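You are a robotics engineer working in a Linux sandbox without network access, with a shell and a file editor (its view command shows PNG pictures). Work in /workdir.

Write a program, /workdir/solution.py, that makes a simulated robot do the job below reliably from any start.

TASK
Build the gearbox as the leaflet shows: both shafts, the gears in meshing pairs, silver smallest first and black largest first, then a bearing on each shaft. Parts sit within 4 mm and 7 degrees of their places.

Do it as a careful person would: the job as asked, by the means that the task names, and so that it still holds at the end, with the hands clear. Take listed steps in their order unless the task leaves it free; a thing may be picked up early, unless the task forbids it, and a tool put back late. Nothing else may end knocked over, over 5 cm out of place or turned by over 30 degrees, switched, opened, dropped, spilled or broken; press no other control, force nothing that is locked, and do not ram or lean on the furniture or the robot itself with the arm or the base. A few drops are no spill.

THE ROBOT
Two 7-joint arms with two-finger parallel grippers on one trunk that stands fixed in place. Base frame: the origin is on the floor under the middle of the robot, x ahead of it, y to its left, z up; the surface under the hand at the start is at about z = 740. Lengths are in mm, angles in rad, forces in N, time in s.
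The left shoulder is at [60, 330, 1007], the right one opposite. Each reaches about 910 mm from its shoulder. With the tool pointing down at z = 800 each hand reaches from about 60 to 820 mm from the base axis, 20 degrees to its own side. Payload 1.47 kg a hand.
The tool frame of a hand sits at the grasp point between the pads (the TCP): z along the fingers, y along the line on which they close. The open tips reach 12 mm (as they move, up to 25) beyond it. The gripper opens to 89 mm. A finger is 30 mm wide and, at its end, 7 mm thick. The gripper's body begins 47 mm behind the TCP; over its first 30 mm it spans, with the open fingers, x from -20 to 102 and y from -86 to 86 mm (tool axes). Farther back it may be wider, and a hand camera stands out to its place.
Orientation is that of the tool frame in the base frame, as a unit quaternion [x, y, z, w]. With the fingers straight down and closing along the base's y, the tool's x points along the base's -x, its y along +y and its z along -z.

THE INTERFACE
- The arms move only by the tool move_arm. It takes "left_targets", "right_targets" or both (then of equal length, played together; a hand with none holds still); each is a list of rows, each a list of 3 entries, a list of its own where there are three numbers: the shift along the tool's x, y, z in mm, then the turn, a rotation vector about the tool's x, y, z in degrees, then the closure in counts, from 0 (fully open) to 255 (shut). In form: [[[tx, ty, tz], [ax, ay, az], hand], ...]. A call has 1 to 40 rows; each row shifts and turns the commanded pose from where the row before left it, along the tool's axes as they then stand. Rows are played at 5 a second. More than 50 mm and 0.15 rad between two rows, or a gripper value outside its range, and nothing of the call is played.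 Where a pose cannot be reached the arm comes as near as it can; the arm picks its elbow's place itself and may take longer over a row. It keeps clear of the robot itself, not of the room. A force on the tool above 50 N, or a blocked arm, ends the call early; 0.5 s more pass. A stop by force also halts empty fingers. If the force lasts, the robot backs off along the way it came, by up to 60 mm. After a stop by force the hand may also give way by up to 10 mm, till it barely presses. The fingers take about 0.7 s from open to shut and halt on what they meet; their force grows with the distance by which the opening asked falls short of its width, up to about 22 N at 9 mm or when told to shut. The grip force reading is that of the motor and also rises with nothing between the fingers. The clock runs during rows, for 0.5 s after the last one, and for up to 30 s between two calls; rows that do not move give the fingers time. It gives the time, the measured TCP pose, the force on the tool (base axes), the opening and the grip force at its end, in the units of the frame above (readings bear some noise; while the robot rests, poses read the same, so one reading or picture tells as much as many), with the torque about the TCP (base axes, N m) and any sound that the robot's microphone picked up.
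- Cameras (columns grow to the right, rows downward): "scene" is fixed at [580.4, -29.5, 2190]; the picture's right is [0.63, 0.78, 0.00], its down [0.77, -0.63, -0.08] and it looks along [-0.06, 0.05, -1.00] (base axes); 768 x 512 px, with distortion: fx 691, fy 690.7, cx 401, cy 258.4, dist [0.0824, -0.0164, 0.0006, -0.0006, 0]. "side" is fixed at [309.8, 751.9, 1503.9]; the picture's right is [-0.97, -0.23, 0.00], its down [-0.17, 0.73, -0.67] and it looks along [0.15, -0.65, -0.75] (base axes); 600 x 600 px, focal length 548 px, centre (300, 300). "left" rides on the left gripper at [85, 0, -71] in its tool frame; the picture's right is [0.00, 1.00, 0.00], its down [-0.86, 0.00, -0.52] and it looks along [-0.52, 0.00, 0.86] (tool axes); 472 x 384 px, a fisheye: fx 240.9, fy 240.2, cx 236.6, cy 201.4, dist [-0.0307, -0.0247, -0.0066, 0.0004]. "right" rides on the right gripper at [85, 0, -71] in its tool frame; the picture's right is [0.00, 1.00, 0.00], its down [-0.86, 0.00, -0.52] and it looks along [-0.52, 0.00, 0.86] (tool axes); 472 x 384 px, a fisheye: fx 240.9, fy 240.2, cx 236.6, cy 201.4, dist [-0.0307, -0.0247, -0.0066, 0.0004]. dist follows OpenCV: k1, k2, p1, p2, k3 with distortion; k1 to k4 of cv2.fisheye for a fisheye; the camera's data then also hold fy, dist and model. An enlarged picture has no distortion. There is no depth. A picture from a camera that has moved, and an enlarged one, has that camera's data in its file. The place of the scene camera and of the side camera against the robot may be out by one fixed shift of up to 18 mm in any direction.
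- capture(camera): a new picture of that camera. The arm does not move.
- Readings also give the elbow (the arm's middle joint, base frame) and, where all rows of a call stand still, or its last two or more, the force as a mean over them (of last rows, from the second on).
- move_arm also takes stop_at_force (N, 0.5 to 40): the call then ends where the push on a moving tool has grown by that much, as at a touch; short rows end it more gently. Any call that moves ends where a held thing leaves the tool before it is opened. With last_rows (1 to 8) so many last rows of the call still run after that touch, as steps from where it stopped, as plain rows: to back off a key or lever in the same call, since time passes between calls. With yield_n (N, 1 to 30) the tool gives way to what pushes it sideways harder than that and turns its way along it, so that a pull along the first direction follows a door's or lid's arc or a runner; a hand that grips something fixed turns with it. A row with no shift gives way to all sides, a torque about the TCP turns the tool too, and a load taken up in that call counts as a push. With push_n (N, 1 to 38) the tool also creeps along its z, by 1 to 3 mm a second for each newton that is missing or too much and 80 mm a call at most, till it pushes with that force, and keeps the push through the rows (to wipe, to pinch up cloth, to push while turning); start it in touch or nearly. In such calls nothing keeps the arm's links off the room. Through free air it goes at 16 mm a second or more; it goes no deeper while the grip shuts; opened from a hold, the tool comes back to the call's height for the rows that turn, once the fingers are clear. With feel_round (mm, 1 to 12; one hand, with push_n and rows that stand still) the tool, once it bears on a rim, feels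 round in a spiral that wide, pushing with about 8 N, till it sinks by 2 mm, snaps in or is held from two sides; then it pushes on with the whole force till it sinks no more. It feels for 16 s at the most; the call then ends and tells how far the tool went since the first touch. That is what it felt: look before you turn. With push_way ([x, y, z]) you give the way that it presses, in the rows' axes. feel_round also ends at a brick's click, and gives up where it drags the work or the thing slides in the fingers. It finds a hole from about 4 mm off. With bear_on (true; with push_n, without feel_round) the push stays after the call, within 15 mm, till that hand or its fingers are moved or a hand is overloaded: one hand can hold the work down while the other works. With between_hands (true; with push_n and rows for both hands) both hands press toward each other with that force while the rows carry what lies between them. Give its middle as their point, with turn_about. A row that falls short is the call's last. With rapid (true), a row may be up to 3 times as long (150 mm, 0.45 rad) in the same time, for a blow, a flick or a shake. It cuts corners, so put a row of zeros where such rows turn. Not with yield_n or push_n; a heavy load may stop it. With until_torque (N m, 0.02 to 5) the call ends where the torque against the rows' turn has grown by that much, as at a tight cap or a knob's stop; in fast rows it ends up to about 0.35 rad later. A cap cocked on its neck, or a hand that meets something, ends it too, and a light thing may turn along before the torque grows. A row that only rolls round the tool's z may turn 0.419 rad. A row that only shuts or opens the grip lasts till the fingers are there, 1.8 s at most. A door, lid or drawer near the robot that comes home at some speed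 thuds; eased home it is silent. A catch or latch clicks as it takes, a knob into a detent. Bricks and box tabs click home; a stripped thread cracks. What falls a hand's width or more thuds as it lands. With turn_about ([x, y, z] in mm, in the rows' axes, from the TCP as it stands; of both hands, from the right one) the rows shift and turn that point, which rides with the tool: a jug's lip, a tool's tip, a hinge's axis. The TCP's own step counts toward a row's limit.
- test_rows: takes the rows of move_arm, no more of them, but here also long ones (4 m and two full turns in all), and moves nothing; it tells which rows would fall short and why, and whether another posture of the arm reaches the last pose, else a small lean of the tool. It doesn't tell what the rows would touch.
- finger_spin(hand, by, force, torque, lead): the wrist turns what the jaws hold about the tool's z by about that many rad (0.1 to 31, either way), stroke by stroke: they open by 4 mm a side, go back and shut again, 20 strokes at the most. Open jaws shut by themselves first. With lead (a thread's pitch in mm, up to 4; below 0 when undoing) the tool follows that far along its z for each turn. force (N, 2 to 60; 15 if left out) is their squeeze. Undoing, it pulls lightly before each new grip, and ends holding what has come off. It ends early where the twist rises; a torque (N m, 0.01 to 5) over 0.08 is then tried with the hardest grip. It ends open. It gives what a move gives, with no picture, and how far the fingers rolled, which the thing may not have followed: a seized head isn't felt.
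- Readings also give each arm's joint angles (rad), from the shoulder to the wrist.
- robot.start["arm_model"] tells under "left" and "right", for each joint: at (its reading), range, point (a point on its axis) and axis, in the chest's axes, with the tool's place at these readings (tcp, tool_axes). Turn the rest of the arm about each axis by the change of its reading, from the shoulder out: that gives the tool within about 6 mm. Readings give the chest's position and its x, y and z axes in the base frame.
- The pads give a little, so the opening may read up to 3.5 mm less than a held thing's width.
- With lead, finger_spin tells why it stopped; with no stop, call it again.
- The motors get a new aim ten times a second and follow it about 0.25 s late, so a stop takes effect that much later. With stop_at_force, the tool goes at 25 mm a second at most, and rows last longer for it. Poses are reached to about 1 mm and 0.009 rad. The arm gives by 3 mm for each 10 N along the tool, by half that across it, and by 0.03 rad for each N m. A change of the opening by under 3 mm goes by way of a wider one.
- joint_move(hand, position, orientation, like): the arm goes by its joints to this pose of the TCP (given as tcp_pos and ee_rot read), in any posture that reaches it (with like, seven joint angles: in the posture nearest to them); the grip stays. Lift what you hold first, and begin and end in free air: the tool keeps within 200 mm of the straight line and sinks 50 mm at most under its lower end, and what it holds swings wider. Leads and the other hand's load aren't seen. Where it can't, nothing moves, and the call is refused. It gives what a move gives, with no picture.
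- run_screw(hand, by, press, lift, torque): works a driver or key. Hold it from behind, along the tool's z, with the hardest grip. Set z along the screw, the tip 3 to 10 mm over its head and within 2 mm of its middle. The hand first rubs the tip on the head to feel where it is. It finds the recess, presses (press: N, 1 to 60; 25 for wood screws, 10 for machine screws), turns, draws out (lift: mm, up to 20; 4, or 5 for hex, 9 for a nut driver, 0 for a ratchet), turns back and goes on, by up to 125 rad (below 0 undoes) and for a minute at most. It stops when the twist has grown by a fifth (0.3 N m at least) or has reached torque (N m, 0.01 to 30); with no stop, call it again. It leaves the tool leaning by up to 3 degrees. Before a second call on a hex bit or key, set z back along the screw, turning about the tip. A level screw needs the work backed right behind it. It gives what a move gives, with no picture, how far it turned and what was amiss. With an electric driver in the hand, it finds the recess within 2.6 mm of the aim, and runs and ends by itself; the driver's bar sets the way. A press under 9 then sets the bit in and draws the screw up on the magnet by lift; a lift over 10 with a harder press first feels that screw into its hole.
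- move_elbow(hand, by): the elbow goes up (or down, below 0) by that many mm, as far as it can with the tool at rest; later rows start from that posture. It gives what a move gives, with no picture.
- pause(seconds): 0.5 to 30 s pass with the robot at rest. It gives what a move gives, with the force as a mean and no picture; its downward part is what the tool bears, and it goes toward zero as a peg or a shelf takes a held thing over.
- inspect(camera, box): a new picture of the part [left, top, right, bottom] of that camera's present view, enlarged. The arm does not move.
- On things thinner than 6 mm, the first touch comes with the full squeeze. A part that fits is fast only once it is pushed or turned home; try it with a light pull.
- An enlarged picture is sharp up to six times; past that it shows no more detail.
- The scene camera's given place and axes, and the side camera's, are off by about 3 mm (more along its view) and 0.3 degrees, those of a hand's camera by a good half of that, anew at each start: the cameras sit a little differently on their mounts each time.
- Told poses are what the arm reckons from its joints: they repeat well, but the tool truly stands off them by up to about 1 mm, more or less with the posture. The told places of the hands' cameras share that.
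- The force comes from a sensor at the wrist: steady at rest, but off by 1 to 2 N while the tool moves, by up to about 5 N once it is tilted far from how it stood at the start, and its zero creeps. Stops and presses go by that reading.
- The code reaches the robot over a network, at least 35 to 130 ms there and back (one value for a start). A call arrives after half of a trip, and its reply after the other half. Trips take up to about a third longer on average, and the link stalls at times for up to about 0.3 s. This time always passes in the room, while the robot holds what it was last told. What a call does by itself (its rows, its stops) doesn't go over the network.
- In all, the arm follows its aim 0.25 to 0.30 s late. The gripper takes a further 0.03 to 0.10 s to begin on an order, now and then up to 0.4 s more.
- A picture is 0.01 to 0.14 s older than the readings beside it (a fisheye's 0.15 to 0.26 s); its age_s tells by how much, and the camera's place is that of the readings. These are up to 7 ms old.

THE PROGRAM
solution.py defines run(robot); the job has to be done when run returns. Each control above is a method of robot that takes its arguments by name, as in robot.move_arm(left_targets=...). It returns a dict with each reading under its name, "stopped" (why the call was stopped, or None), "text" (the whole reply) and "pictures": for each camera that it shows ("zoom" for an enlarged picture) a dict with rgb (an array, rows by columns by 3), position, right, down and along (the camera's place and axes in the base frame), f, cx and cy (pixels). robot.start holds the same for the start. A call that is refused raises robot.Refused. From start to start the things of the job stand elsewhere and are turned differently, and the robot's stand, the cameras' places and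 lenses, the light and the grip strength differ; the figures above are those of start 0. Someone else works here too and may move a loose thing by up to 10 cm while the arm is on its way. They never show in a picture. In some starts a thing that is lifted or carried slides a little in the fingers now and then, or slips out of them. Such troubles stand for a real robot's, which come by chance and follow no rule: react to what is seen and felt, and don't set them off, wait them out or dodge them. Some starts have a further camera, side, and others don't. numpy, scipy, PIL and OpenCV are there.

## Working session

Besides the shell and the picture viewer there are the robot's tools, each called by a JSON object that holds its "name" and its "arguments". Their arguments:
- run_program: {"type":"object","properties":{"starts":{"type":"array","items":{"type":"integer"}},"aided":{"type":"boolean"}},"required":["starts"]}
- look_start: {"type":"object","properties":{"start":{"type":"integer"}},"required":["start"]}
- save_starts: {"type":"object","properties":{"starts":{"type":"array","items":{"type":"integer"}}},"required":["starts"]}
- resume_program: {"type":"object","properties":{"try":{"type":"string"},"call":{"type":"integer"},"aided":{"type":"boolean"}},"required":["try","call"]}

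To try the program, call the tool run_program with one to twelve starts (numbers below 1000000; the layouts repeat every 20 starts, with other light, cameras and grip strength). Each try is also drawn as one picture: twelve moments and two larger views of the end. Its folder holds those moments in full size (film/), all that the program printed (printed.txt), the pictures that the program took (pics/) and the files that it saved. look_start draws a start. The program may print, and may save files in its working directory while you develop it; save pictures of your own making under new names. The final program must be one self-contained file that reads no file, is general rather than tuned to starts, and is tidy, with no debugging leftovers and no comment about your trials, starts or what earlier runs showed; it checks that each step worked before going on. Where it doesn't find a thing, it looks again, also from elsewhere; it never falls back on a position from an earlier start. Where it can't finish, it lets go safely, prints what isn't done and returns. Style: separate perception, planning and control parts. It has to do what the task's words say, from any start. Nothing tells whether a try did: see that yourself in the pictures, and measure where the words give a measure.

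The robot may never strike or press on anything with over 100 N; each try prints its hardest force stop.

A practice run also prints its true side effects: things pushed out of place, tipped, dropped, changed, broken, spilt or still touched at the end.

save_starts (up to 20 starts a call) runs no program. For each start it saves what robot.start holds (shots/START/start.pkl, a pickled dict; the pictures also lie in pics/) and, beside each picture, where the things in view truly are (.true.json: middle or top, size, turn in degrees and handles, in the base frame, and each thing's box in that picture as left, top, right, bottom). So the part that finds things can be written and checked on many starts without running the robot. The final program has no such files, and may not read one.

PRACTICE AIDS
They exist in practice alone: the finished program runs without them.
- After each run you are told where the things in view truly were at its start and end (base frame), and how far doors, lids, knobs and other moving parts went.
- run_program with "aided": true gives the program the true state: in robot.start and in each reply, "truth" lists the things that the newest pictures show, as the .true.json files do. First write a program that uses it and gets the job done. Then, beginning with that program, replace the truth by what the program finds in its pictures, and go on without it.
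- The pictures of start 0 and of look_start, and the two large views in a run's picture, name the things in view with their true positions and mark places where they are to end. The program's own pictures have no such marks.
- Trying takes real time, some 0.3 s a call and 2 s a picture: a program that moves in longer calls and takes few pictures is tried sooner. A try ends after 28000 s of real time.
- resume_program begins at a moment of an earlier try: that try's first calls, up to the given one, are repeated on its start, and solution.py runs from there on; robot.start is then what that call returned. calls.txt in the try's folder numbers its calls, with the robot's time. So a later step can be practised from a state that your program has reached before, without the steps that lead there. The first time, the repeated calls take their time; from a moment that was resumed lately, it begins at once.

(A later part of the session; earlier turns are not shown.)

```bash
cd /workdir; cat src/c_case.py src/e_plan.py
```

```text
class Map:
    """Pictures laid flat on the plane at height z; where they overlap, the later one counts."""

    def __init__(self, views, low, high, z, step=1.0):
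        self.views, self.step = views, step
        xs, ys = np.arange(low[0], high[0], step), np.arange(low[1], high[1], step)
        self.points = np.stack(np.broadcast_arrays(xs[:, None], ys[None, :], z), -1).astype(np.float32)
        self.source = np.full(self.points.shape[:2], -1)
        self.tones = np.zeros(self.points.shape, np.float32)
        depth = np.full(self.source.shape, -np.inf)
        for index, view in enumerate(views):
            pixels = view.project(self.points).astype(np.float32)
            room = np.minimum(pixels, view.size - 1 - pixels).min(-1)
            room = np.where(room > 1, np.minimum(room, 60) + view.focal[0] / 30, -np.inf)
            mask = room > depth
            self.tones[mask] = sample(view.tones, pixels[mask])
            self.source[mask], depth[mask] = index, room[mask]
        seen = self.source >= 0
        if seen.any():
            self.tones[~seen] = np.median(self.tones[seen], axis=0)

    def filtered(self, image, kernel):
        return cv2.filter2D(image, -1, kernel.astype(np.float32), borderType=cv2.BORDER_REPLICATE)

    def offsets(self, radius):
        steps = np.arange(-round(radius / self.step), round(radius / self.step) + 1) * self.step
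        return steps[None, :] + 1j * steps[:, None]

    def ring_mean(self, image, inner, outer):
        distance = np.abs(self.offsets(outer))
        kernel = (distance >= inner) & (distance <= outer)
        return self.filtered(image, kernel / kernel.sum())

    def rough(self):
        """1 where a sharp edge runs, 0 on plain wood or on the table."""
        blur = max(0.7, 0.7 / self.step)
        slope = np.sqrt(sum((part ** 2).sum(-1) for part in gradients(self.tones, blur)))
        return np.clip(slope / 0.05 - 1.0, 0.0, 1.0)

    def peaks(self, score, spacing, count, floor):
        """The cells of the best local maxima."""
        top = (score == maximum_filter(score, int(2 * spacing / self.step) + 1)) & (score > floor) & (self.source >= 0)
        return sorted(zip(*np.nonzero(top)), key=lambda cell: -score[cell])[:count]

    def view_at(self, cell):
        return self.views[self.source[cell]]


CRANK_CENTRE = (-87.6, 0.0)
BOLT_HOLES = [(85.6, 0.0)] + [(x, side * y) for side in (-1, 1)
                              for x, y in ((-131.5, 27.95), (-83.65, 52.85), (-11.95, 54.8), (53.75, 54.8))]


def case_edges(seats):
    """The case's edges about the main seat, x toward the lay seat; seats: those that are still bare."""
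    rim = RIM_Z - SEAT_Z
    edges = [circle(radius, 0.0, CRANK_CENTRE, spacing=2.5) for radius in (14.2, 21.45)]
    edges += [circle(radius, 0.0, (seat * SEAT_SPACING, 0.0), spacing=2.0) for seat in seats for radius in (8.8, 13.15)]
    for hole in BOLT_HOLES:
        outward = bearing_of(np.subtract(hole, CRANK_CENTRE if hole[0] < -50 else (np.clip(hole[0], -5, 47), 0.0)))
        edges += [circle(2.8, rim, hole, spacing=1.6), circle(7.0, rim, hole, outward - 1.3, outward + 1.3, 2.0)]
    edges += [line((-2.0, y, rim), (43.0, y, rim), 3.0) for y in (-54.8, -48.8, 48.8, 54.8)]
    return np.vstack(edges)


def find_case(views, low, high, seats):
    """Finds the case by the dark ring of its crank bearing. Returns its pose, or None."""
    chart = Map(views, low, high, SEAT_Z, 1.5)
    grey = chart.tones.mean(-1)
    rings = np.minimum(chart.ring_mean(grey, 10.5, 13.5), chart.ring_mean(grey, 22.5, 26.0))
    edges, best, best_share = case_edges(seats), None, 0.3
    for cell in chart.peaks(rings - chart.ring_mean(grey, 15.5, 20.0), 15, 5, 0.1):
        point, view = chart.points[cell].astype(float), chart.view_at(cell)
        poses = [Pose(point - CRANK_CENTRE[0] * heading(yaw), yawed(yaw)) for yaw in np.radians(np.arange(0, 360, 1.5))]
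        pose = best_of(match_edges(view, edges, poses, 1.2))[1]
        pose, share = refine([(view, edges)], pose, [3.0, 3.0, 5.0, 0.0, 0.0, 0.05])
        if share > best_share:
            best, best_share = pose, share
    return best


def calibrate(views, near, seats):
    """The error of a hand camera's mount, from views of the case with the wrist at several turns.

    Returns the mount's correction and the case's pose, or None if the views do not agree.
    """
    found = [(view, find_case([view], near - 150, near + 150, seats)) for view in views]
    found = [(view, pose) for view, pose in found if pose]
    if len(found) < 2:
        return None
    rows = np.vstack([np.hstack([view.camera.axes, -np.eye(3)[:, :2]]) for view, _ in found])
    rough = np.linalg.lstsq(rows, np.hstack([SEAT_Z * UP - pose.place for _, pose in found]), rcond=None)[0]
    case = Pose(at_height(rough[3:], SEAT_Z), found[0][1].axes)

    def state(values, view):
        mount = Pose(rough[:3] + values[:3], turn(values[3:6]))
        return case.moved([values[6], values[7], 0.0], [0.0, 0.0, values[8]]), view.camera * mount

    sights = [(view, case_edges(seats)) for view, _ in found]
    values, share = fit_edges(sights, state, [2, 2, 2, 0.005, 0.005, 0.005, 2, 2, 0.02], (3, 2, 1.5, 1.5))
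    mount = Pose(rough[:3] + values[:3], turn(values[3:6]))
    if share < 0.4 or np.linalg.norm(mount.place) > 10.0:
        return None
    return mount, state(values, found[0][0])[0]


# =============================================================================
# Planning
# =============================================================================

DOWN = np.diag([-1.0, 1.0, -1.0])
PALM = 47.0
FULL_OPENING = 89.0
TIP_GAP = 2.0
GRASP_ROOM = 16.0
RELEASE_ROOM = 8.0
APPROACH = 65.0
SHAFT_GRIP_DEPTH = 32.0
CARRY_Z = STACK_TOP + 16.0


def tip_reach(opening):
    """How far the finger tips reach beyond the TCP; they move on arcs."""
    return np.sqrt(55.0 ** 2 - (opening / 2 - 8.94) ** 2) - 29.64


def hand_points(width, room):
    """Points on the fingers, the palm, the camera and the wrist, with the fingers that much wider than a part."""
    inner, outer, tip = width / 2, (width + room) / 2, tip_reach(width)
    return np.vstack([grid((-15, 15), (inner, outer + 8.0), tip, 5.0),
                      grid((-15, 15), (inner, outer + 10.0), tip - 16.0, 10.0),
                      grid((-20, 20), (inner + 8.0, outer + 22.0), tip - 32.0, 8.0),
                      grid((-20, 20), (inner + 8.0, outer + 42.0), tip - 50.0, 10.0),
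                      grid((-20, 20), (0, 86), -PALM, 8.0),
                      grid((26, 102), (0, 45), -PALM, 9.0),
                      grid((-38, 102), (0, 50), -PALM - 35.0, 25.0),
                      *(circle(48.0, z, spacing=25.0)[:, :3] for z in (-120.0, -170.0, -220.0, -270.0))])


def post(place, radius, top):
    return wall(place, place, radius, top)


def wall(start, end, radius, top):
    """An obstacle: all that lies below top and within radius of a level line."""
    return [start[0], start[1], end[0], end[1], radius, top]


def gaps(points, obstacles):
    """For each point and obstacle, the level distance between them and the point's height above it."""
    obstacles = np.asarray(obstacles, float)
    along, offsets = obstacles[:, 2:4] - obstacles[:, :2], points[:, None, :2] - obstacles[:, :2]
    share = np.clip((offsets * along).sum(-1) / ((along ** 2).sum(-1) + 1e-9), 0.0, 1.0)
    level = np.linalg.norm(offsets - share[..., None] * along, axis=-1) - obstacles[:, 4]
    return level, points[:, 2:] - obstacles[:, 5]


def room_around(points, obstacles):
    return float(np.maximum(*gaps(points, obstacles)).min())


def clear_of(points, obstacles, way=UP):
    """How far the points must go back along the way to clear the obstacles, and their room aside then."""
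    points = points[points[:, 2] < max(obstacle[5] for obstacle in obstacles) + TIP_GAP]
    level, above = gaps(points, obstacles)
    lift = float(np.max(TIP_GAP - above[level < 2.0], initial=0.0)) / way[2]
    if lift * np.hypot(way[0], way[1]) > 0.5:
        level = gaps(points + lift * way, obstacles)[0]
    return lift, max(0.1, float(np.min(level[above + lift * way[2] < TIP_GAP - 0.1], initial=50.0)))


def near(place, obstacles, distance):
    """The obstacles within a distance of a place, and the table."""
    level = gaps(place[None], obstacles)[0][0]
    return [obstacle for obstacle, gap in zip(obstacles, level) if gap < distance] + [post(place, 500.0, TABLE_Z - 0.5)]


def case_obstacles(case):
    corners = zip(((42, 14), (-2, 14), (-2, -14), (42, -14)), np.pi / 2 * np.arange(4))
    pocket = [[x, y, 0.0] + 38.0 * heading(start + step) for (x, y), start in corners
              for step in np.linspace(0.0, np.pi / 2, 4)]
    chamber = [[*CRANK_CENTRE, 0.0] + 49.0 * heading(angle) for angle in np.linspace(0.0, 2 * np.pi, 12, endpoint=False)]
    plate = [(-147.0, -67.0, 0.0), (103.0, -67.0, 0.0), (103.0, 67.0, 0.0), (-147.0, 67.0, 0.0)]
    obstacles = [post(case.apply([x, y, 0.0]), 7.0, RIM_Z) for x, y in BOLT_HOLES]
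    for outline, top in ((pocket, RIM_Z), (chamber, RIM_Z), (plate, BOARD_Z)):
        outline = case.apply(outline)
        obstacles += [wall(start, end, 3.0, top) for start, end in zip(outline, np.roll(outline, 1, axis=0))]
    return obstacles + [wall(*case.apply([(*CRANK_CENTRE, 0.0), (30.0, 0.0, 0.0)]), 47.0, SEAT_Z - 0.5)]


def leaflet_obstacles(leaflet):
    depth, height = LEAFLET_TOP
    return [wall(*leaflet.apply([(x, side * LEAFLET_HALF_WIDTH, 0.0) for side in (-1, 1)]), 10.0,
                 TABLE_Z + height * min(1.0, (x + 12.0) / depth) + 5.0) for x in np.arange(0.0, 200.0, 15.0)]


def part_obstacles(kind, pose):
    if isinstance(kind, Shaft):
        spine = np.linspace(*pose.apply(kind.ends[::-1]), 1 + int(10.0 * np.sin(pose.tilt)))
        return [post(point, 8.5, point[2] + COLLAR_RADIUS * np.sin(pose.tilt)) for point in spine]
    return [post(pose.place, kind.radius, pose.place[2] + kind.radius * np.sin(pose.tilt) + 5.0)]


@dataclass
class Bench:
    """What is known about the things on the bench."""
    case: Pose = None
    leaflet: Pose = None
    holders: list = field(default_factory=list)
    loose: list = field(default_factory=list)
    built: dict = field(default_factory=dict)

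    def obstacles(self, but=None):
        """All that is in the way, but for the part that is to be gripped."""
        obstacles = case_obstacles(self.case) if self.case else [post([0.0, 0.0], 0.0, TABLE_Z)]
        obstacles += leaflet_obstacles(self.leaflet) if self.leaflet else []
        obstacles += [post(holder, 24.0, HOLDER_Z) for holder in self.holders]
        parts = [(part.kind, part.pose) for part in self.loose if part.kind and not (but and part.coincides(but))]
        parts += [(step.kind, Pose(step.place_in(self.case))) for step in self.built]
        return obstacles + [obstacle for part in parts for obstacle in part_obstacles(*part)]

    def bare_seats(self):
        return [step.seat for step in STEPS[:2] if step not in self.built]

    def wanted(self):
        return list(dict.fromkeys(step.kind for step in STEPS if step not in self.built))

    def in_case(self, point, margin=0.0):
        x, y, _ = self.case.local(point)
        return -140.0 - margin < x < 83.0 + margin and abs(y) < 55.0 + margin

    def floors(self, point):
        """The heights at which something may rest at this place, the lowest first."""
        if not self.in_case(point):
            return [TABLE_Z, BOARD_Z]
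        return [SEAT_Z, RIM_Z] + sorted({step.z + rise for step in self.built if step in STEPS[2:] for rise in (5.0, 7.0)})

    def is_fitted(self, part):
        return any(type(step.kind) is type(part.kind) and np.linalg.norm(step.place_in(self.case) - part.pose.place) < 8.0
                   for step in self.built)

    def on_leaflet(self, view, point):
        if self.leaflet is None:
            return False
        x, y, _ = self.leaflet.local(view.slide(point, TABLE_Z))
        return x > 0.0 and abs(y) < LEAFLET_HALF_WIDTH

    def belongs_to_fixtures(self, view, point):
        """Whether what is seen at this point is the leaflet, a bearing of the case or a fitted part."""
        centres = [self.case.apply([x, 0.0, 0.0]) for x in (CRANK_CENTRE[0], 0.0, SEAT_SPACING)]
        centres += [self.case.apply([x, y, RIM_Z - SEAT_Z]) for x, y in BOLT_HOLES]
        centres += [step.place_in(self.case) + step.kind.top * UP for step in self.built]
        return self.on_leaflet(view, point) or any(flat_distance(view.slide(point, at[2]), at) < 10.0 for at in centres)

    def note(self, parts, centre, radius):
        """Takes what was just seen about a place instead of what was thought to be there."""
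        self.loose = parts + [old for old in self.loose
                              if flat_distance(old.middle, centre) > radius and not any(map(old.coincides, parts))]

    def leads(self, kind):
        """The sightings that may be the part: its own, then those that no other missing part accounts for."""
        def promise(part):
            missing = sum(step.kind is part.kind for step in STEPS if step not in self.built)
            better = sum(other.kind is part.kind and other.score > part.score for other in self.loose)
            return 3.0 + part.score if part.kind is kind else -part.score if better < missing else part.score

        return sorted((part for part in self.loose if part.kind is kind or not part.close_up), key=promise, reverse=True)


def shunning(options, tried, weight):
    """Poses with costs, made dearer where they resemble poses that have been tried."""
    return [(cost + weight * sum(np.exp(-(mismatch(pose, old) / 60.0) ** 2) for old in tried), pose) for cost, pose in options]


def lowest_z(kind, pose):
    return pose.place[2] - kind.depth(pose.axis)


def floor_under(part, floors):
    return max([floor for floor in floors if floor < lowest_z(part.kind, part.pose) + 3.0], default=TABLE_Z)


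def ledge_under(part, floor):
    """The edge on which a leaning wheel rests, a little lower than it is: the fingers may come down to it."""
    uphill = -unit(part.pose.axis * [1.0, 1.0, 0.0])
    underside = part.pose.apply(part.kind.ends[0])
    top = floor + BOARD_Z - TABLE_Z
    run = np.clip((top - underside[2]) / np.tan(part.pose.tilt), -part.kind.radius, part.kind.radius)
    middle, across = underside + (run + 42.0) * uphill, 60.0 * np.cross(UP, uphill)
    return wall(middle - across, middle + across, 40.0, top - 1.0)


def grasp_attitudes(kind, pose):
    """The tool's axes that close the fingers across a part, a gear with a pad on two teeth, and their pitch to it."""
    teeth = getattr(kind, "teeth", 0)
    if teeth:
        angles = np.pi / 2 + np.pi / teeth * np.arange(1, 2 * teeth + 1, 1 if teeth % 2 else 2)
    else:
        angles = np.radians(np.arange(0, 360, 10)) + (bearing_of(UP @ pose.axes) if pose.tilt > 0.05 else 0.0)
    for angle in angles:
        square = pose.axes @ yawed(angle) @ DOWN
        upright = np.arctan2(-square[2, 0], -square[2, 2])
        for pitch in {0.0, *(round(upright + lean, 2) for lean in (0.0, -0.25, 0.25, -0.5, 0.5, -0.8, 0.8))}:
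            axes = square @ turn([0.0, pitch, 0.0])
            if axes[2, 2] < -np.cos(0.82) and abs(axes[2, 1]) < 0.35:
                yield axes, abs(pitch)


def most_pitch(kind):
    """The greatest angle between the tool and a held part's axis at which the part can be fitted."""
    return 1.15 if isinstance(kind, Shaft) else 0.55


def plan_grasps(part, floor, obstacles, roughness):
    """Tool poses at which to grip a part, each with a cost."""
    kind, pose, width = part.kind, part.pose, 2 * part.kind.radius
    tip, points = tip_reach(width), hand_points(width, GRASP_ROOM)
    pads = grid((-17, 17), (kind.radius - 4.0, kind.radius + GRASP_ROOM / 2 + 10.0), tip, 3.0)
    obstacles = near(pose.place, obstacles, 200.0) + [post(pose.place, 500.0, floor - 0.5)]
    shaft, leaning, grasps = isinstance(kind, Shaft), pose.tilt > 0.05, []
    obstacles += [ledge_under(part, floor)] if leaning and not shaft else []
    for axes, pitch in grasp_attitudes(kind, pose):
        if shaft:
            centre, depth, most_lift = pose.apply((kind.top - SHAFT_GRIP_DEPTH) * UP), tip, tip - 2.5
        else:
            centre, depth = pose.place, kind.top - TIP_GAP + 5.0 * np.sin(pitch)
            most_lift = 4.5 + 2.0 * np.sin(pitch)
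        centre = centre - (12.0 * np.sin(pitch) * pose.axis if shaft else 0.0)
        for shift in (0.0, -4.5, 4.5, -9.5, 9.5) if pitch or not shaft else (0.0,):
            tool = Pose(centre + (depth - tip) * axes[:, 2] + shift * axes[:, 0], axes)
            lift, room = clear_of(tool.apply(points), obstacles, -tool.axis)
            tool = tool.moved(-lift * tool.axis)
            if lift > most_lift or room < 1.0 or room_around(tool.apply(points[::3] - APPROACH * UP), obstacles) < 6.0:
                continue
            cost = 13.0 * lift / most_lift + 20.0 / room + 0.05 * shift ** 2 + 0.2 * abs(shift) + 15.0 * abs(axes[2, 1])
            cost += 25.0 * pitch if pitch < most_pitch(kind) else 45.0 + 5.0 * tool.tilt
            cost += 0.0 if shaft and not leaning else (10.0 if leaning and not shaft else 60.0) * roughness(tool.apply(pads))
            grasps.append((cost, tool))
    return grasps


def between_pads(held):
    """A part's pose in the tool once the pads have drawn it into the plane midway between them."""
    square = held.swung(held.place, rotation_between(held.axis, unit(held.axis * [1.0, 0.0, 1.0])))
    return Pose(held.place * [1.0, 0.0, 1.0], square.axes)


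def meshing_turns(step, bench):
    """The turns about its axis that a part may have in its place."""
    if step.kind not in BLACK_GEARS:
        return bench.case.yaw + np.radians(np.arange(0, 360, 10))
    mate = STEPS[STEPS.index(step) - 1]
    teeth, between = step.kind.teeth, bench.case.yaw
    first = between + np.pi + (np.pi - mate.kind.teeth * (bench.built[mate].yaw - between)) / teeth
    return first + 2 * np.pi / teeth * np.arange(teeth)


def plan_fits(step, held, bench):
    """Tool poses at which to let go of a part held at this pose in the tool, each with a cost.

    Where the palm would meet a shaft's top, the part is let go higher up and slides the rest of the way.
    """
    place, points = step.place_in(bench.case), hand_points(2 * step.kind.radius, RELEASE_ROOM)
    obstacles, outward = near(place, bench.obstacles(), 280.0), bench.case.axes[:, 0] * (2 * step.seat - 1)
    most_lift, fits = 7.0 if isinstance(step.kind, Shaft) else min(32.0, STACK_TOP - 18.0 - step.z), []
    for angle in meshing_turns(step, bench):
        tool = Pose(place + 0.3 * UP, yawed(angle)) * held.inverse()
        lift, room = clear_of(tool.apply(points), obstacles)
        if lift < most_lift and -tool.axis[2] > np.cos(most_pitch(step.kind) + 0.05):
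            fits.append((0.7 * lift + 20.0 / room - 3.0 * tool.axes[:, 0] @ outward, tool.moved(lift * UP)))
    return fits


def entry_depth(step, part_pose):
    """How far a part at this pose has gone onto its shaft or into its seat."""
    return SEAT_Z + (SHAFTS[step.seat].top if isinstance(step.kind, Wheel) else 0.0) - lowest_z(step.kind, part_pose)


def plan_set_downs(kind, held, spot, obstacles):
    """Tool poses, each with a cost, that lay a held part on the table at a free spot, as flat as may be."""
    points, obstacles, downs = hand_points(2 * kind.radius, GRASP_ROOM), near(spot, obstacles, 280.0), []
    for yaw in np.radians(np.arange(0, 360, 20)):
        for pitch in np.linspace(-0.8, 0.8, 9):
            tool = Pose(np.zeros(3), yawed(yaw) @ DOWN @ turn([0.0, pitch, 0.0]))
            part = tool * held
            tool = tool.moved(at_height(spot - part.apply(kind.middle), TABLE_Z - lowest_z(kind, part)))
            lift, room = clear_of(tool.apply(points), obstacles)
            askew = np.pi / 2 - part.tilt if isinstance(kind, Shaft) else part.tilt
            downs.append((20.0 / room + lift + 20.0 * askew + 5.0 * abs(pitch), tool.moved(lift * UP)))
    return downs


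def plan_hovers(place, obstacles):
    """Poses from which the hand's camera looks down at what lies under place, each with a cost."""
    points, obstacles, hovers = hand_points(FULL_OPENING, 0.0)[::2], near(place, obstacles, 250.0), []
    for back in (0.0, 50.0):
        for yaw in np.radians(np.arange(0, 360, 15)):
            tool = Pose(place - [back, 0.0, 0.0], yawed(yaw) @ DOWN)
            room = room_around(tool.apply(points), obstacles)
            if room > 10.0:
                hovers.append((20.0 / room + back * (0.1 + 0.2 * np.cos(yaw)) ** 2 + 0.1 * back, tool))
    return hovers


def lean_and_yaw(tool):
    lean = rotation_between(UP, -tool.axis)
    return lean, bearing_of((turn(-lean) @ tool.axes @ DOWN)[:, 0])


def sweep(start, end, roll=None, stride=45.0):
    """Poses at even steps along the straight way, the hand turning about the vertical by roll."""
    (lean, yaw), (end_lean, end_yaw) = lean_and_yaw(start), lean_and_yaw(end)
    roll = wrap(end_yaw - yaw) if roll is None else roll
    swing = abs(roll) + np.linalg.norm(end_lean - lean)
    count = int(np.ceil(max(np.linalg.norm(end.place - start.place) / stride, swing / 0.14) - 1e-6))
    return [Pose(start.place + share * (end.place - start.place),
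                 turn(lean + share * (end_lean - lean)) @ yawed(yaw + share * roll) @ DOWN)
            for share in np.arange(1, count + 1) / max(count, 1)]


def plan_route(start, end, roll, obstacles, load=None, held=None):
    """Up, across and down; higher, or by way of a line nearer to the robot, if something is in the way."""
    if mismatch(Pose(at_height(start.place, end.place[2]), start.axes), end) < 12.0:
        return sweep(start, end)
    hand, routes = hand_points(FULL_OPENING, 0.0)[::4], []
    spine = held.apply(np.linspace(*load.ends, 4)) if load else np.zeros((1, 3))
    height = CARRY_Z + max(25.0, *(-(spine @ pose.axes[2]).min() for pose in (start, end)))

    def room_at(pose):
        room = room_around(pose.apply(hand), obstacles)
        if load is None:
            return room
        level, above = gaps(pose.apply(spine), obstacles)
        return min(room, np.maximum(level - load.width / 2, above - load.most_slide + 6.0).min())

    for back, higher in ((0.0, 0.0), (0.0, 40.0), (60.0, 0.0), (60.0, 40.0), (120.0, 40.0), (200.0, 40.0)):
        rise, fall = (Pose(at_height(pose.place, max(height + higher, pose.place[2])), pose.axes) for pose in (start, end))
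        first, last = rise.moved([-back, 0.0, 0.0]), fall.moved([-back, 0.0, 0.0])
        across = sweep(rise, first) + sweep(first, last, roll) + sweep(last, fall)
        room = min(map(room_at, across[:-1]), default=np.inf)
        routes.append((min(room, 12.0) - 0.01 * (back + higher), sweep(start, rise) + across + sweep(fall, end)))
        if room > 12.0:
            break
    return best_of(routes)[1]
```

```bash
cd /workdir; cat src/f_arm.py
```

```text
# =============================================================================
# Control
# =============================================================================

class Setback(Exception):
    """A move did not go as planned; the step can be tried again."""


class OutOfReach(Setback):
    """The arm cannot take a pose; the other arm perhaps can."""


class Lost(Setback):
    """The part left the hand, but is not known to be in its place."""


class Failure(Exception):
    """The job cannot go on."""


MOST_ROWS = 40
REST_ROWS = 3
WRIST_LIMIT = 2.88
WRIST_BEHIND_TCP = 247.0
EASY_REACH = (280.0, 620.0)
LOW_ELBOW = 1150.0
PARKING = np.array([200.0, 630.0, 1030.0])


class Arm:
    """One arm with its gripper and its camera."""

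    def __init__(self, robot, side):
        self.robot, self.side = robot, side
        self.sign = 1.0 if side == "left" else -1.0
        self.shoulder = np.array([60.0, 330.0 * self.sign, 1007.0])
        self.parking = PARKING * [1.0, self.sign, 1.0]
        self.reading, self.closure = robot.start, 0
        self.aim = self.pose
        self.mount = None
        self.load, self.held = None, None
        self.lens = View(robot.start["pictures"][side])
        self.camera_in_tool = self.pose.inverse() * self.lens.camera

    @property
    def pose(self):
        axes = Rotation.from_quat(self.reading[f"{self.side}_ee_rot"]).as_matrix()
        return Pose(np.array(self.reading[f"{self.side}_tcp_pos"], float), axes)

    @property
    def opening(self):
        return self.reading[f"{self.side}_opening"]

    @property
    def parked(self):
        return flat_distance(self.aim.place, self.parking) < 20.0

    def rows_through(self, poses):
        steps = [before.inverse() * after for before, after in zip([self.aim] + poses, poses)]
        return {f"{self.side}_targets": [[step.place.tolist(), np.degrees(rotation_vector(step.axes)).tolist(), self.closure]
                                         for step in steps]}

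    def anchor(self, point=(0.0, 0.0, 0.0)):
        """Reckons the next rows from where a point of the tool is measured to be, which makes up for the arm's play."""
        pose = self.pose
        askew = np.linalg.norm(rotation_vector(self.aim.axes.T @ pose.axes)) > 0.02
        axes = pose.axes if askew or "now the measured" in (self.reading.get("stopped") or "") else self.aim.axes
        self.aim = Pose(pose.apply(point) - axes @ point, axes)

    def play(self, poses, **options):
        """Moves through the poses. Returns False if the move was stopped on the way."""
        for first in range(0, len(poses), MOST_ROWS):
            part = poses[first:first + MOST_ROWS]
            self.reading = self.robot.move_arm(**self.rows_through(part), **options)
            self.aim = part[-1]
            if self.reading["stopped"]:
                self.anchor()
            if self.load and self.opening < 2 * self.load.radius - 5.0:
                lost, self.load = self.load, None
                raise Lost(f"the {lost.name} slipped out of the fingers")
            if self.reading["stopped"]:
                return False
        return True

    def move(self, poses):
        """Moves through free air and comes to rest."""
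        target = poses[-1] if poses else self.aim
        for _ in range(2):
            if not self.play(poses + [target] * REST_ROWS):
                raise Setback(f"the {self.side} arm was stopped: {self.reading['stopped']}")
            self.anchor()
            if mismatch(self.aim, target) < 3.0:
                return
            poses = sweep(self.aim, target)
        raise OutOfReach(f"the {self.side} arm fell {mismatch(self.aim, target):.0f} mm short")

    def move_to(self, target):
        self.move(sweep(self.aim, target))

    def feel_to(self, *legs, force):
        """Moves till a touch, along legs given as a target and a stride. Returns the way that is left."""
        poses = []
        for target, stride in legs:
            poses += sweep(poses[-1] if poses else self.aim, target, stride=stride)
        self.play(poses or [self.aim], stop_at_force=force)
        return float(np.linalg.norm(self.aim.place - legs[-1][0].place))

    def raise_elbow(self):
        if self.reading[f"{self.side}_elbow"][2] < LOW_ELBOW:
            self.reading = self.robot.move_elbow(hand=self.side, by=300.0)
            self.anchor()

    def set_opening(self, opening):
        """The opening that the fingers take with the next move."""
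        self.closure = int(np.clip((89.6 - opening) / 0.353, 0, 255))

    def grip(self, kind):
        self.set_opening(0.0)
        self.play([self.aim])
        if not -4.0 < self.opening - 2 * kind.radius < 4.0:
            raise Setback(f"the fingers closed to {self.opening:.0f} mm, not on the {kind.name}")
        self.load = kind

    def release(self, room):
        self.load = None
        self.set_opening(self.opening + room)
        self.play([self.aim])

    def wrist_from_shoulder(self, pose):
        return pose.place - WRIST_BEHIND_TCP * pose.axis - self.shoulder

    def roll_to(self, target):
        """The turn about the vertical that takes the hand to a pose, and about the wrist joint's angle there."""
        shortest = wrap(lean_and_yaw(target)[1] - lean_and_yaw(self.aim)[1])
        swing = wrap(bearing_of(self.wrist_from_shoulder(target)) - bearing_of(self.wrist_from_shoulder(self.aim)))
        angle = self.reading[f"{self.side}_joint angles"][6] + self.sign * (shortest - swing)
        return shortest + self.sign * (wrap(angle) - angle), wrap(angle)

    def strain(self, pose):
        """A cost for a pose that takes the wrist very near to the shoulder or very far from it."""
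        distance = np.linalg.norm(self.wrist_from_shoulder(pose)[:2])
        return ((distance - np.clip(distance, *EASY_REACH)) / 30.0) ** 2

    def route_to(self, target, obstacles):
        return plan_route(self.aim, target, self.roll_to(target)[0], obstacles, self.load, self.held)

    def travel(self, target, obstacles):
        self.move(self.route_to(target, obstacles))

    def can_follow(self, poses):
        poses = poses[::-1][::len(poses) // MOST_ROWS + 1][::-1]
        return not poses or "every row is in reach" in self.robot.test_rows(**self.rows_through(poses))["text"]

    def choose(self, options, obstacles, approach=0.0, wrist_limit=WRIST_LIMIT):
        """Of tool poses with costs, the cheapest that the arm can reach, going the last stretch along the tool."""
        ranked, refused = [], []
        for cost, pose in options:
            roll, angle = self.roll_to(pose)
            if abs(angle) < wrist_limit:
                ranked.append((cost + self.strain(pose) + 0.6 * abs(roll) + 6.0 * max(0.0, abs(angle) - 2.5), pose))
        for _, pose in sorted(ranked, key=lambda option: option[0]):
            if len(refused) < 12 and all(mismatch(pose, other) > 20.0 for other in refused):
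                before = pose.moved(-approach * pose.axis)
                if self.can_follow(self.route_to(before, obstacles) + sweep(before, pose)):
                    return pose
                refused.append(pose)
        raise OutOfReach(f"no fitting pose is in the {self.side} arm's reach")

    def park(self, obstacles):
        """Takes the arm out to its side, where it hides nothing and leaves room for the other."""
        spots = [(0.0, Pose(self.parking, yawed(yaw) @ DOWN)) for yaw in np.radians(np.arange(0, 360, 15))]
        self.travel(self.choose(spots, obstacles, wrist_limit=2.5), obstacles)

    def look_wide(self):
        return View(self.robot.capture(camera=self.side)["pictures"][self.side], self.mount)

    def look_at(self, points, radius):
        """An enlarged picture of what lies within radius of some points."""
        points, camera = np.reshape(points, (-1, 3)), self.pose * self.camera_in_tool
        pixels = self.lens.project(points, camera)
        margins = radius * self.lens.focal[0] / np.linalg.norm(points - camera.place, axis=1, keepdims=True)
        low, high = (pixels - margins).min(0), (pixels + margins).max(0)
        half = min(max(high - low) / 2, self.lens.size[1] / 2 - 1)
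        middle = np.clip((low + high) / 2, half, self.lens.size - half)
        box = [int(round(value)) for value in (*(middle - half), *(middle + half))]
        return View(self.robot.inspect(camera=self.side, box=box)["pictures"]["zoom"], self.mount)

    def look_at_part(self, kind, pose, slide=0.0):
        """An enlarged picture of a part, which may be that much lower."""
        ends = pose.apply(kind.ends)
        return self.look_at([*ends, *(ends - slide * UP)], kind.width / 2 + 8.0)
```

```bash
cd /workdir; cat src/g_job.py
```

```text
AREA = (np.array([160.0, -700.0]), np.array([820.0, 700.0]))
LOOK_Z = 905.0
SEARCH_Z = 1010.0
SURE = 0.33
LIKELY = 0.26
ATTEMPTS = 12
PROBES = [(0.0, 0.0), (0.0, 0.0), (2.5, 0.0), (-2.5, 0.0), (1.2, 2.2), (-1.2, -2.2), (-1.2, 2.2), (1.2, -2.2),
          (5.0, 0.0), (-5.0, 0.0)]


class Job:
    """Carries out the leaflet's steps, looking before and after each."""

    def __init__(self, robot):
        self.robot, self.bench = robot, Bench()
        self.arms = [Arm(robot, "left"), Arm(robot, "right")]
        self.scene_shift, self.first_map = None, None
        self.tried, self.unreached = [], []

    # ---- The arms ----

    def park_arms(self, but=None):
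        for arm in self.arms:
            if arm is not but and not arm.parked:
                arm.park(self.bench.obstacles())

    def take_arm(self, arm):
        """Makes this the one arm that works over the bench."""
        self.park_arms(but=arm)
        self.arm = arm
        if arm.mount is None:
            self.calibrate_camera()

    def hover(self, place, z, unlike=()):
        """Brings the camera over a place, if possible to a pose unlike the given ones."""
        arm, obstacles = self.arm, self.bench.obstacles()
        if arm.load is None:
            arm.set_opening(FULL_OPENING)
        hovers = shunning(plan_hovers(at_height(place, z), obstacles), unlike, 15.0)
        arm.travel(arm.choose(hovers, obstacles, wrist_limit=2.6), obstacles)
        arm.raise_elbow()

    def hover_with_either_arm(self, place, z):
        """Returns whether an arm got there."""
        def cost(arm):
            failures = sum(failed is arm and flat_distance(where, place) < 40.0 for failed, where in self.unreached)
            return 2000.0 * failures - arm.sign * place[1] + 160.0 * arm.parked

        for arm in sorted((arm for arm in self.arms if arm.strain(Pose(place, DOWN)) < 20.0), key=cost):
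            self.take_arm(arm)
            try:
                self.hover(place, z, self.tried)
                return True
            except OutOfReach:
                self.unreached.append((arm, place))
        return False

    def calibrate_camera(self):
        """Finds how the working hand's camera sits, from views of the case at three turns of the wrist."""
        arm, middle, views, poses = self.arm, self.bench.case.apply([-20.0, 0.0, 0.0]), [], []
        while len(views) < 3:
            self.hover(middle, LOOK_Z + 25.0, poses)
            views.append(arm.look_wide())
            poses.append(arm.aim)
        result = calibrate(views, middle[:2], self.bench.bare_seats())
        if result is None:
            raise Setback(f"the {arm.side} hand's camera did not make out the case")
        arm.mount, self.bench.case = result

    # ---- Finding things ----

    def scene_views(self):
        """The scene camera's whole picture, and enlarged tiles of the working area."""
        whole = View(self.robot.capture(camera="scene")["pictures"]["scene"])
        area = whole.project(Map([], *AREA, BOARD_Z, 20.0).points.reshape(-1, 3))
        views, size = [whole], np.rint(whole.size * 0.375)
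        for corner in [np.rint((whole.size - size) * [x, y]) for x in (0.0, 0.5, 1.0) for y in (0.0, 0.5, 1.0)]:
            if np.all((area > corner + 20) & (area < corner + size - 20), axis=1).sum() > 20:
                box = [int(value) for value in (*corner, *(corner + size))]
                views.append(View(self.robot.inspect(camera="scene", box=box)["pictures"]["zoom"]))
        return views

    def survey(self):
        """Looks over the whole bench with the arms out of the way, and notes what has turned up since the first look."""
        self.park_arms()
        views, bench, reach = self.scene_views(), self.bench, (AREA[0], AREA[1] + [200.0, 0.0])
        case = find_case(views, *AREA, bench.bare_seats())
        if self.scene_shift is None:
            if case is None:
                raise Setback("the case is not to be seen")
            bench.case, bench.leaflet = case, find_leaflet(views[0], *reach)
            self.take_arm(self.arms[0])
            self.scene_shift = bench.case.place - case.place
        elif case and flat_distance(case.place + self.scene_shift, bench.case.place) > 12.0:
            bench.case = Pose(at_height(case.place + self.scene_shift, SEAT_Z), case.axes)
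        views = [View(view.picture, Pose(self.scene_shift @ view.camera.axes)) for view in views]
        bench.leaflet = find_leaflet(views[0], *reach) or bench.leaflet
        chart = Map(views, *AREA, BOARD_Z + 10.0)
        self.first_map = self.first_map or chart
        bench.loose = self.parts_on(chart, 30)
        bench.loose += [Sighting(None, Pose(point), 1.0 + score) for point, score in find_changes(self.first_map, chart, 8)
                        if not bench.on_leaflet(views[0], point)]

    def parts_on(self, chart, count):
        """What the most striking spots on a map are."""
        bench, parts = self.bench, []
        spots = [spot for spot in find_spots(chart, 4 * count) if not bench.belongs_to_fixtures(spot[1], spot[0])]
        for point, view, ringed, salience in spots[:count]:
            floors = bench.floors(view.slide(point, SEAT_Z + 10.0))
            part = identify(view, point, bench.wanted(), floors, 3.5 if ringed > 0.45 else 9.0)
            if part.score >= SURE and not bench.is_fitted(part):
                parts.append(settled(view, part, floors))
            elif salience > 0.6 and floors[0] == TABLE_Z:
                parts.append(Sighting(None, Pose(point), 0.3 * salience))
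        return distinct(parts)

    def fallen_parts(self, view, kind, place):
        """Sightings of a part in whatever attitude about a place."""
        bench, points = self.bench, []
        for point in grid((-40, 40), (0, 40), 0.0, 40.0) + place:
            floors = bench.floors(point)
            points += [at_height(point, z) for z in np.arange(floors[0] + 12.0, floors[-1] + 20.0, 22.0)]
        return [part for part in hunt(view, kind, points, 22.0) if not bench.is_fitted(part)]

    def examine(self, lead, kind):
        """Looks for a part at a lead, from close above. Returns the part and the picture if it lies just there."""
        bench, place, radius = self.bench, lead.middle, 45.0 + 0.8 * kind.extent
        if not self.hover_with_either_arm(place, max(LOOK_Z, place[2] + 120.0)):
            bench.loose.remove(lead)
            return None
        view = self.arm.look_at(place, radius)
        parts = self.parts_on(Map([view], place - radius, place + radius, lead.pose.place[2] + 6.0, 0.7), 3)
        closer = [see_again(view, lead, 8.0)] if lead.kind else []
        if all(part.kind is not kind or part.score < 1.25 * SURE for part in parts + closer):
            closer += self.fallen_parts(view, kind, place)
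        parts += [settled(view, part, bench.floors(part.middle)) for part in closer
                  if part.score >= SURE and not bench.is_fitted(part)]
        parts = [replace(part, close_up=True) for part in distinct(parts) if part.kind]
        bench.note(parts, place, 25.0)
        for part in parts:
            if part.kind is kind and flat_distance(part.middle, place) < 25.0:
                return part, view
        self.tried.append(self.arm.aim)
        return None

    def look_around(self, place):
        """Searches the bench about a place with a hand's camera."""
        if self.hover_with_either_arm(place, SEARCH_Z):
            views = [self.arm.look_at(at_height(place, BOARD_Z) + [x, y, 0.0], 95.0) for x in (-70, 70) for y in (-70, 70)]
            self.bench.note(self.parts_on(Map(views, place - 150.0, place + 150.0, BOARD_Z + 10.0), 10), place, 120.0)

    def searches(self, kind):
        """Ever wider searches for a part; each yields how many doubtful leads are then worth a close look."""
        bench = self.bench
        expected = [lead.middle for lead in bench.leads(kind) if lead.kind is kind]
        yield 0 if expected else 4
        if expected:
            self.look_around(expected[0])
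            yield 0
        self.survey()
        yield 5
        for x in (SEAT_SPACING / 2, CRANK_CENTRE[0]) * 3:
            bench.loose.append(Sighting(None, Pose(bench.case.apply([x, 0.0, 7.0])), 2.5))
            yield 1
        yield 10
        places = [np.array([x, y, BOARD_Z]) for x in (330.0, 580.0) for y in np.arange(-500.0, 501.0, 250.0)]
        for place in sorted(places, key=lambda place: flat_distance(place, (expected + [bench.case.place])[0])):
            self.look_around(place)
            yield 1

    def find(self, kind):
        """The part as seen from close above, and the picture of it."""
        for doubtful in self.searches(kind):
            for looks in range(doubtful + 4):
                leads = [lead for lead in self.bench.leads(kind) if lead.kind is kind or looks < doubtful]
                found = leads and self.examine(leads[0], kind)
                if found:
                    return found
        raise Failure(f"the {kind.name} is not to be found")

    def find_case_again(self):
        bench, view = self.bench, self.arm.look_wide()
        edges = case_edges(bench.bare_seats())
        case, share = refine([(view, edges)], bench.case, [2.0, 2.0, 0.5, 0.0, 0.0, 0.01], (3, 2, 1.5, 1.5))
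        if share < 0.4:
            case = find_case([view], bench.case.place - 220.0, bench.case.place + 220.0, bench.bare_seats())
        if case is None:
            raise Setback("the case is not where it was")
        bench.case = Pose(at_height(case.place, SEAT_Z), case.axes)

    # ---- Handling ----

    def approach(self, part, view):
        """Brings the open fingers to just short of a part. Returns the grasp and the part as last seen."""
        arm, bench, kind = self.arm, self.bench, part.kind
        floors, obstacles = bench.floors(part.middle), bench.obstacles(but=part)
        floor = floor_under(part, floors)
        roughness = open_ground(view, part.middle, 45.0 + 0.6 * kind.extent, floor, part)
        arm.set_opening(2 * kind.radius + GRASP_ROOM)

        def in_front(grasp):
            return mismatch(arm.aim, grasp.moved(-APPROACH * grasp.axis)) < 12.0

        for looks in range(4):
            grasps = shunning(plan_grasps(part, floor, obstacles, roughness), self.tried, 12.0)
            grasp = arm.choose([(cost - 5.0 * in_front(pose), pose) for cost, pose in grasps], bench.obstacles(), APPROACH)
            if looks and in_front(grasp):
                return grasp, part
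            arm.travel(grasp.moved(-APPROACH * grasp.axis), bench.obstacles())
            view = arm.look_at_part(kind, part.pose)
            part = settled(view, see_again(view, part, 6.0), floors)
            if part.score < SURE:
                break
        self.tried.append(grasp)
        raise Setback(f"the {kind.name} does not lie as it was seen")

    def pick(self, part, view):
        arm, bench, kind = self.arm, self.bench, part.kind
        try:
            grasp, seen = self.approach(part, view)
        except OutOfReach:
            self.unreached.append((arm, part.middle))
            raise
        self.tried += [grasp, grasp * Pose(np.zeros(3), yawed(np.pi))]
        legs = [(grasp.moved(-back * grasp.axis), stride) for back, stride in ((APPROACH - 8.0, 4.0), (16.0, 5.0), (0.0, 3.0))]
        if arm.feel_to(*legs, force=5.0) > 3.0:
            raise Setback(f"the fingers met something on the way to the {kind.name}")
        if arm.reading["stopped"]:
            arm.move_to(arm.aim.moved(-1.5 * grasp.axis))
        arm.grip(kind)
        del self.tried[-2:]
        arm.held = between_pads(arm.pose.inverse() * seen.pose)
        bench.note([], part.middle, 10.0)
        if isinstance(kind, Shaft) and abs(seen.pose.place[2] - HOLDER_Z) < 1.0:
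            bench.holders.append(seen.pose.place)
        arm.move_to(arm.aim.moved(30.0 * UP))

    def measure_held(self):
        arm, kind = self.arm, self.arm.load
        view = arm.look_at_part(kind, arm.pose * arm.held, kind.most_slide)
        part = see_held(view, arm.pose, kind, arm.held)
        if part.score >= LIKELY:
            arm.held = arm.pose.inverse() * (tooth_phase(view, part) if kind in BLACK_GEARS else part.pose)

    def bring_over(self, step):
        """Carries the held part to above its place. Returns the tool's pose for letting go."""
        arm, obstacles = self.arm, self.bench.obstacles()
        goal = arm.choose(plan_fits(step, arm.held, self.bench), obstacles)
        rise = max(entry_depth(step, goal * arm.held) + step.kind.most_slide + 6.0, LOOK_Z - goal.place[2])
        arm.travel(goal.moved(rise * UP), obstacles)
        return goal

    def push_home(self, step, goal):
        """Lowers the held part onto its shaft or into its seat. Returns whether it is far enough in to be let go."""
        arm, kind, depth = self.arm, step.kind, entry_depth(step, goal * self.arm.held)
        if arm.feel_to((goal.moved((depth + 5.0) * UP), 5.0), force=6.0) > 2.5:
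            return False
        arm.anchor(arm.held.apply(kind.ends[0]))
        legs = [(depth + 2.0, 2.0), (depth - 6.0, 2.0), (min(13.0, depth - 6.0), 5.0), (0.0, 2.5)]
        left = arm.feel_to(*[(goal.moved(rise * UP), stride) for rise, stride in legs], force=8.0)
        if depth - left < 5.0:
            return False
        if isinstance(kind, Shaft) and left > 3.0:
            return depth - arm.feel_to((goal, 2.0), force=15.0) > 10.0
        for share in (0.3, -0.3, 0.5) if kind in BLACK_GEARS else ():
            if left > 3.0:
                turned = goal.swung((goal * arm.held).place, share * 2 * np.pi / kind.teeth * UP)
                arm.move(sweep(arm.aim, arm.aim.moved(3.0 * UP)) + [turned.moved((left + 3.0) * UP)])
                left = arm.feel_to((turned, 2.0), force=8.0)
        return True

    def fit(self, step):
        """Puts the held part in its place and lets go. After a miss it measures again and aims a little aside."""
        arm = self.arm
        for x, y in PROBES:
            if self.bring_over(step).tilt < 0.45:
                self.find_case_again()
            self.measure_held()
            goal = self.bring_over(step)
            if self.push_home(step, goal.moved(yawed(lean_and_yaw(goal)[1]) @ [x, y, 0.0])):
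                arm.release(RELEASE_ROOM)
                arm.move_to(Pose(at_height(arm.aim.place, max(LOOK_Z, step.z + 95.0)), arm.aim.axes))
                return
        raise Setback(f"the {step.kind.name} did not go into its place")

    def check(self, step):
        """Looks at the step's seat from above. Notes the part as built, or as loose if it sits too high."""
        arm, bench, kind = self.arm, self.bench, step.kind
        self.hover(step.place_in(bench.case), max(LOOK_Z, step.z + 95.0), self.tried)
        self.find_case_again()
        place = step.place_in(bench.case)
        view = arm.look_at_part(kind, Pose(place + 14.0 * UP), 14.0)
        part = see_fitted(view, step, bench.case)
        if part.score >= LIKELY and np.linalg.norm(part.pose.place - place) < 3.5:
            bench.built[step] = tooth_phase(view, part) if kind in SILVER_GEARS else part.pose
            bench.note([], place, 10.0)
            return True
        if part.score >= LIKELY:
            bench.note([replace(part, score=1.5)], place, 10.0)
        self.tried.append(arm.aim)
        return False

    def set_down(self):
        """Lays the held part on a free spot of the bench and lets go."""
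        arm, bench, kind, obstacles = self.arm, self.bench, self.arm.load, self.bench.obstacles()
        area = at_height(bench.case.place + [-20.0, 230.0 * arm.sign, 0.0], BOARD_Z + 2.0)
        self.hover(area, SEARCH_Z)
        roughness = open_ground(arm.look_at(area, 130.0), area, 130.0, BOARD_Z)
        patch = grid((-42, 42), (0, 42), 0.0, 3.0)
        spot = min(grid((-80, 80), (0, 80), 0.0, 10.0) + area,
                   key=lambda spot: roughness(spot + patch) + 0.5 / max(1.0, room_around(spot[None], obstacles) - 45.0))
        goal = arm.choose(plan_set_downs(kind, arm.held, spot, obstacles), obstacles)
        arm.travel(goal.moved((kind.most_slide + 20.0) * UP), obstacles)
        arm.feel_to((goal.moved(-3.0 * UP), 3.0), force=4.0)
        bench.loose.append(Sighting(kind, Pose(spot), 1.0))
        arm.release(GRASP_ROOM)

    def free_hand(self):
        if self.arm.load:
            self.set_down()
        elif self.arm.aim.place[2] < LOOK_Z - 5.0:
            self.arm.release(RELEASE_ROOM)
        if self.arm.aim.place[2] < LOOK_Z - 5.0:
            self.arm.move_to(Pose(at_height(self.arm.aim.place, LOOK_Z), self.arm.aim.axes))

    # ---- The steps ----

    def recover(self, step, setback):
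        """Frees the hand. A part that got away is looked for in its place, if that is near, and then under the hand."""
        bench, place = self.bench, self.arm.aim.place
        self.free_hand()
        if isinstance(setback, Lost) and not (bench.in_case(place, 40.0) and self.check(step)):
            bench.loose.append(Sighting(step.kind, Pose(at_height(place, bench.floors(place)[0] + 7.0)), 1.0))

    def fetch_and_fit(self, step):
        part, view = self.find(step.kind)
        if np.linalg.norm(part.pose.place - step.place_in(self.bench.case)) < 7.0 and self.check(step):
            return
        self.pick(part, view)
        self.fit(step)
        if not self.check(step):
            raise Lost(f"the {step.kind.name} does not sit in its place")

    def carry_out(self, step):
        self.tried, self.unreached, setback = [], [], None
        for _ in range(ATTEMPTS):
            try:
                if setback:
                    self.recover(step, setback)
                if step not in self.bench.built:
                    self.fetch_and_fit(step)
                return
            except (Setback, self.robot.Refused) as trouble:
                print(f"{step}: {trouble}")
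                setback = trouble
        raise Failure(f"the {step.kind.name} could not be fitted")

    def build(self):
        for step in STEPS:
            self.carry_out(step)


def run(robot):
    job = Job(robot)
    for stage in (job.build, job.free_hand, job.park_arms):
        try:
            stage()
        except (Failure, Setback, robot.Refused) as trouble:
            print(f"Stopped: {trouble}")
    missing = [str(step) for step in STEPS if step not in job.bench.built]
    print("Not done: " + ", ".join(missing) if missing else "The gearbox is built.")
```

```bash
cd /workdir; cat dev/build.sh; cat dev/shim.py; cat dev/hook.py; dev/build.sh; grep -c DROP solution.py; ls runs 2>/dev/null | tail -3; ls
```

```text
#!/bin/bash
cd /workdir
cat src/[a-z]_*.py > /tmp/clean.py
if [ "$1" = clean ]; then cp /tmp/clean.py solution.py; elif [ "$1" = drop ]; then cat /tmp/clean.py dev/shim.py dev/hook.py > solution.py; else cat /tmp/clean.py dev/shim.py > solution.py; fi
python3 -c "import ast;ast.parse(open('/workdir/solution.py').read())" && wc -l solution.py


# ---- development log ----
import pickle as _pk, time as _tm
np.set_printoptions(precision=2, suppress=True, linewidth=200)
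_log = open('log.txt', 'w')
_state = {'n': 0}
def _say(*a): print(*a, file=_log, flush=True)
def _fmt(x):
    if isinstance(x, Sighting): return '<%s %s tilt %.1f yaw %.1f sc %.2f>' % (x.kind.name if x.kind else None, x.pose.place, np.degrees(x.pose.tilt), np.degrees(x.pose.yaw), x.score)
    if isinstance(x, Pose): return '<%s tilt %.1f yaw %.1f>' % (x.place, np.degrees(x.tilt), np.degrees(x.yaw))
    if isinstance(x, (list, tuple)): return '[' + ', '.join(_fmt(y) for y in x) + ']'
    if isinstance(x, View): return 'view'
    return str(x)
def _wrap(owner, name, show):
    f = owner[name] if isinstance(owner, dict) else getattr(owner, name)
    def g(*a, **k):
        try: r = f(*a, **k)
        except Exception as e:
            _say('  !!', name, repr(e)); raise
        try:
            t = show(r, *a, **k)
            if t: _say(' ', name, t)
        except Exception as e: _say('log error', name, repr(e))
        return r
    if isinstance(owner, dict): owner[name] = g
    else: setattr(owner, name, g)
def _armlog(r, a, poses, **k):
    d = a.reading; s = a.side; _state['n'] += 1
    return '%s t%.0f n%d %s err %s/%.1f j7 %.2f el %d F %s op %.1f %s' % (s[0], d['time'], len(poses), _fmt(poses[-1]), a.pose.place - poses[-1].place, np.degrees(np.linalg.norm(rotation_vector(a.pose.axes.T @ poses[-1].axes))), d[s + '_joint angles'][6], d[s + '_elbow'][2], np.round(d[s + '_ft_force']), a.opening, (d['stopped'] or '')[:130].replace('the force on the tool ', ''))
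_wrap(Arm, 'play', _armlog)
_wrap(Arm, 'can_follow', lambda r, a, p: None if r else 'NO ' + _fmt(p[-1]))
_wrap(Arm, 'choose', lambda r, a, o, *x, **k: ('%d options, best %.1f, took %.1f' % (len(o), min(c for c, _ in o), [c for c, p in o if p is r][0])) if len(x) > 1 else None)
def _keep(r, a, *rest):
    _state['p'] = _state.get('p', 0) + 1
    pic = {k: v for k, v in r.picture.items()}
    _pk.dump((pic, a.mount and (a.mount.place, a.mount.axes), (a.pose.place, a.pose.axes), a.held and (a.held.place, a.held.axes)), open('v%03d.pkl' % _state['p'], 'wb'))
    return 'v%03d' % _state['p']
_wrap(Arm, 'look_at', _keep); _wrap(Arm, 'look_wide', _keep)
_wrap(Job, 'parts_on', lambda r, *a: _fmt(r))
_wrap(Job, 'fallen_parts', lambda r, j, v, k, p: '%s at %s %s' % (k.name, p, _fmt(sorted(r, key=lambda s: -s.score)[:3])))
_wrap(globals(), 'find_changes', lambda r, *a: str([(np.round(p[:2]).tolist(), round(s, 2)) for p, s in r]))
_wrap(Job, 'survey', lambda r, j: 'case %s leaflet %s shift %s' % (_fmt(j.bench.case), _fmt(j.bench.leaflet), j.scene_shift))
_wrap(Job, 'calibrate_camera', lambda r, j: _fmt(j.arm.mount) + _fmt(j.bench.case))
_wrap(Job, 'examine', lambda r, j, l, k: None if r else 'nothing at ' + _fmt(l))
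_wrap(Job, 'find', lambda r, *a: _fmt(r[0]))
_wrap(Job, 'approach', lambda r, *a: _fmt(r))
_wrap(Job, 'find_case_again', lambda r, j: _fmt(j.bench.case))
_wrap(Job, 'measure_held', lambda r, j: _fmt(j.arm.held))
_wrap(Job, 'pick', lambda r, j, *a: _fmt(j.arm.held))
_wrap(Job, 'push_home', lambda r, *a: None if r else 'MISS')
_wrap(Job, 'set_down', lambda r, *a: 'done')
_wrap(Job, 'check', lambda r, j, s: 'FAILED' if s not in j.bench.built else 'OK %s %s off %s cpu %.0f' % (s, _fmt(j.bench.built[s]), j.bench.built[s].place - s.place_in(j.bench.case), _tm.process_time()))
for _n in ('see_held', 'see_fitted'): _wrap(globals(), _n, lambda r, *a: _fmt(r))


# ---- practice drops ----
import random as _rnd
_play = Arm.play
_plan = {'at': None}
DROP = dict(shaft=0.6, wheel=0.35)
def _truth(r, a, *x):
    return None
_pick = Job.pick
def _pick2(j, part, view):
    p = DROP['shaft' if isinstance(part.kind, Shaft) else 'wheel']
    _plan['at'] = _rnd.choice(['lift'] + ['travel'] * 6 + ['descent']) if _rnd.random() < p else None
    return _pick(j, part, view)
Job.pick = _pick2
def _play2(a, poses, **k):
    if a.load and _plan['at']:
        phase = 'descent' if k else 'lift' if len(poses) <= 1 + REST_ROWS and poses[-1].place[2] < 900 else 'travel'
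        if phase == _plan['at']:
            _plan['at'] = None
            n = min(_rnd.randrange(max(1, len(poses) - (0 if k else REST_ROWS))), 36)
            part = (poses + [poses[-1]] * 3)[:n + 3]
            rows = a.rows_through(part)
            for row in rows[a.side + '_targets'][n:]: row[2] = int((89.6 - a.opening - 14) / 0.353)
            name = a.load.name
            a.reading = a.robot.move_arm(**rows); a.aim = part[-1]
            if a.reading['stopped']: a.anchor()
            _say('  DROP', name, phase, 'row', n, 'of', len(poses), _fmt(part[n + 1]))
            return _play(a, [a.aim])
    return _play(a, poses, **k)
Arm.play = _play2
_init = Job.__init__
def _init2(j, robot):
    _init(j, robot)
    for name in ('inspect',):
        f = getattr(robot, name)
        def g(f=f, **k):
            r = f(**k); _state['truth'] = r.get('truth'); return r
        setattr(robot, name, g)
Job.__init__ = _init2
def _show(kind):
    return [(t['centre'], t.get('tilt'), t.get('yaw')) for t in _state.get('truth') or [] if t['name'] == kind.name]
_wrap(Job, 'examine', lambda r, j, l, k: 'TRUTH %s' % _show(k))
1773 solution.py
0
014_start36
014_start37
014_start38
dev
pics
runs
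shots
solution.py
src
start0
```

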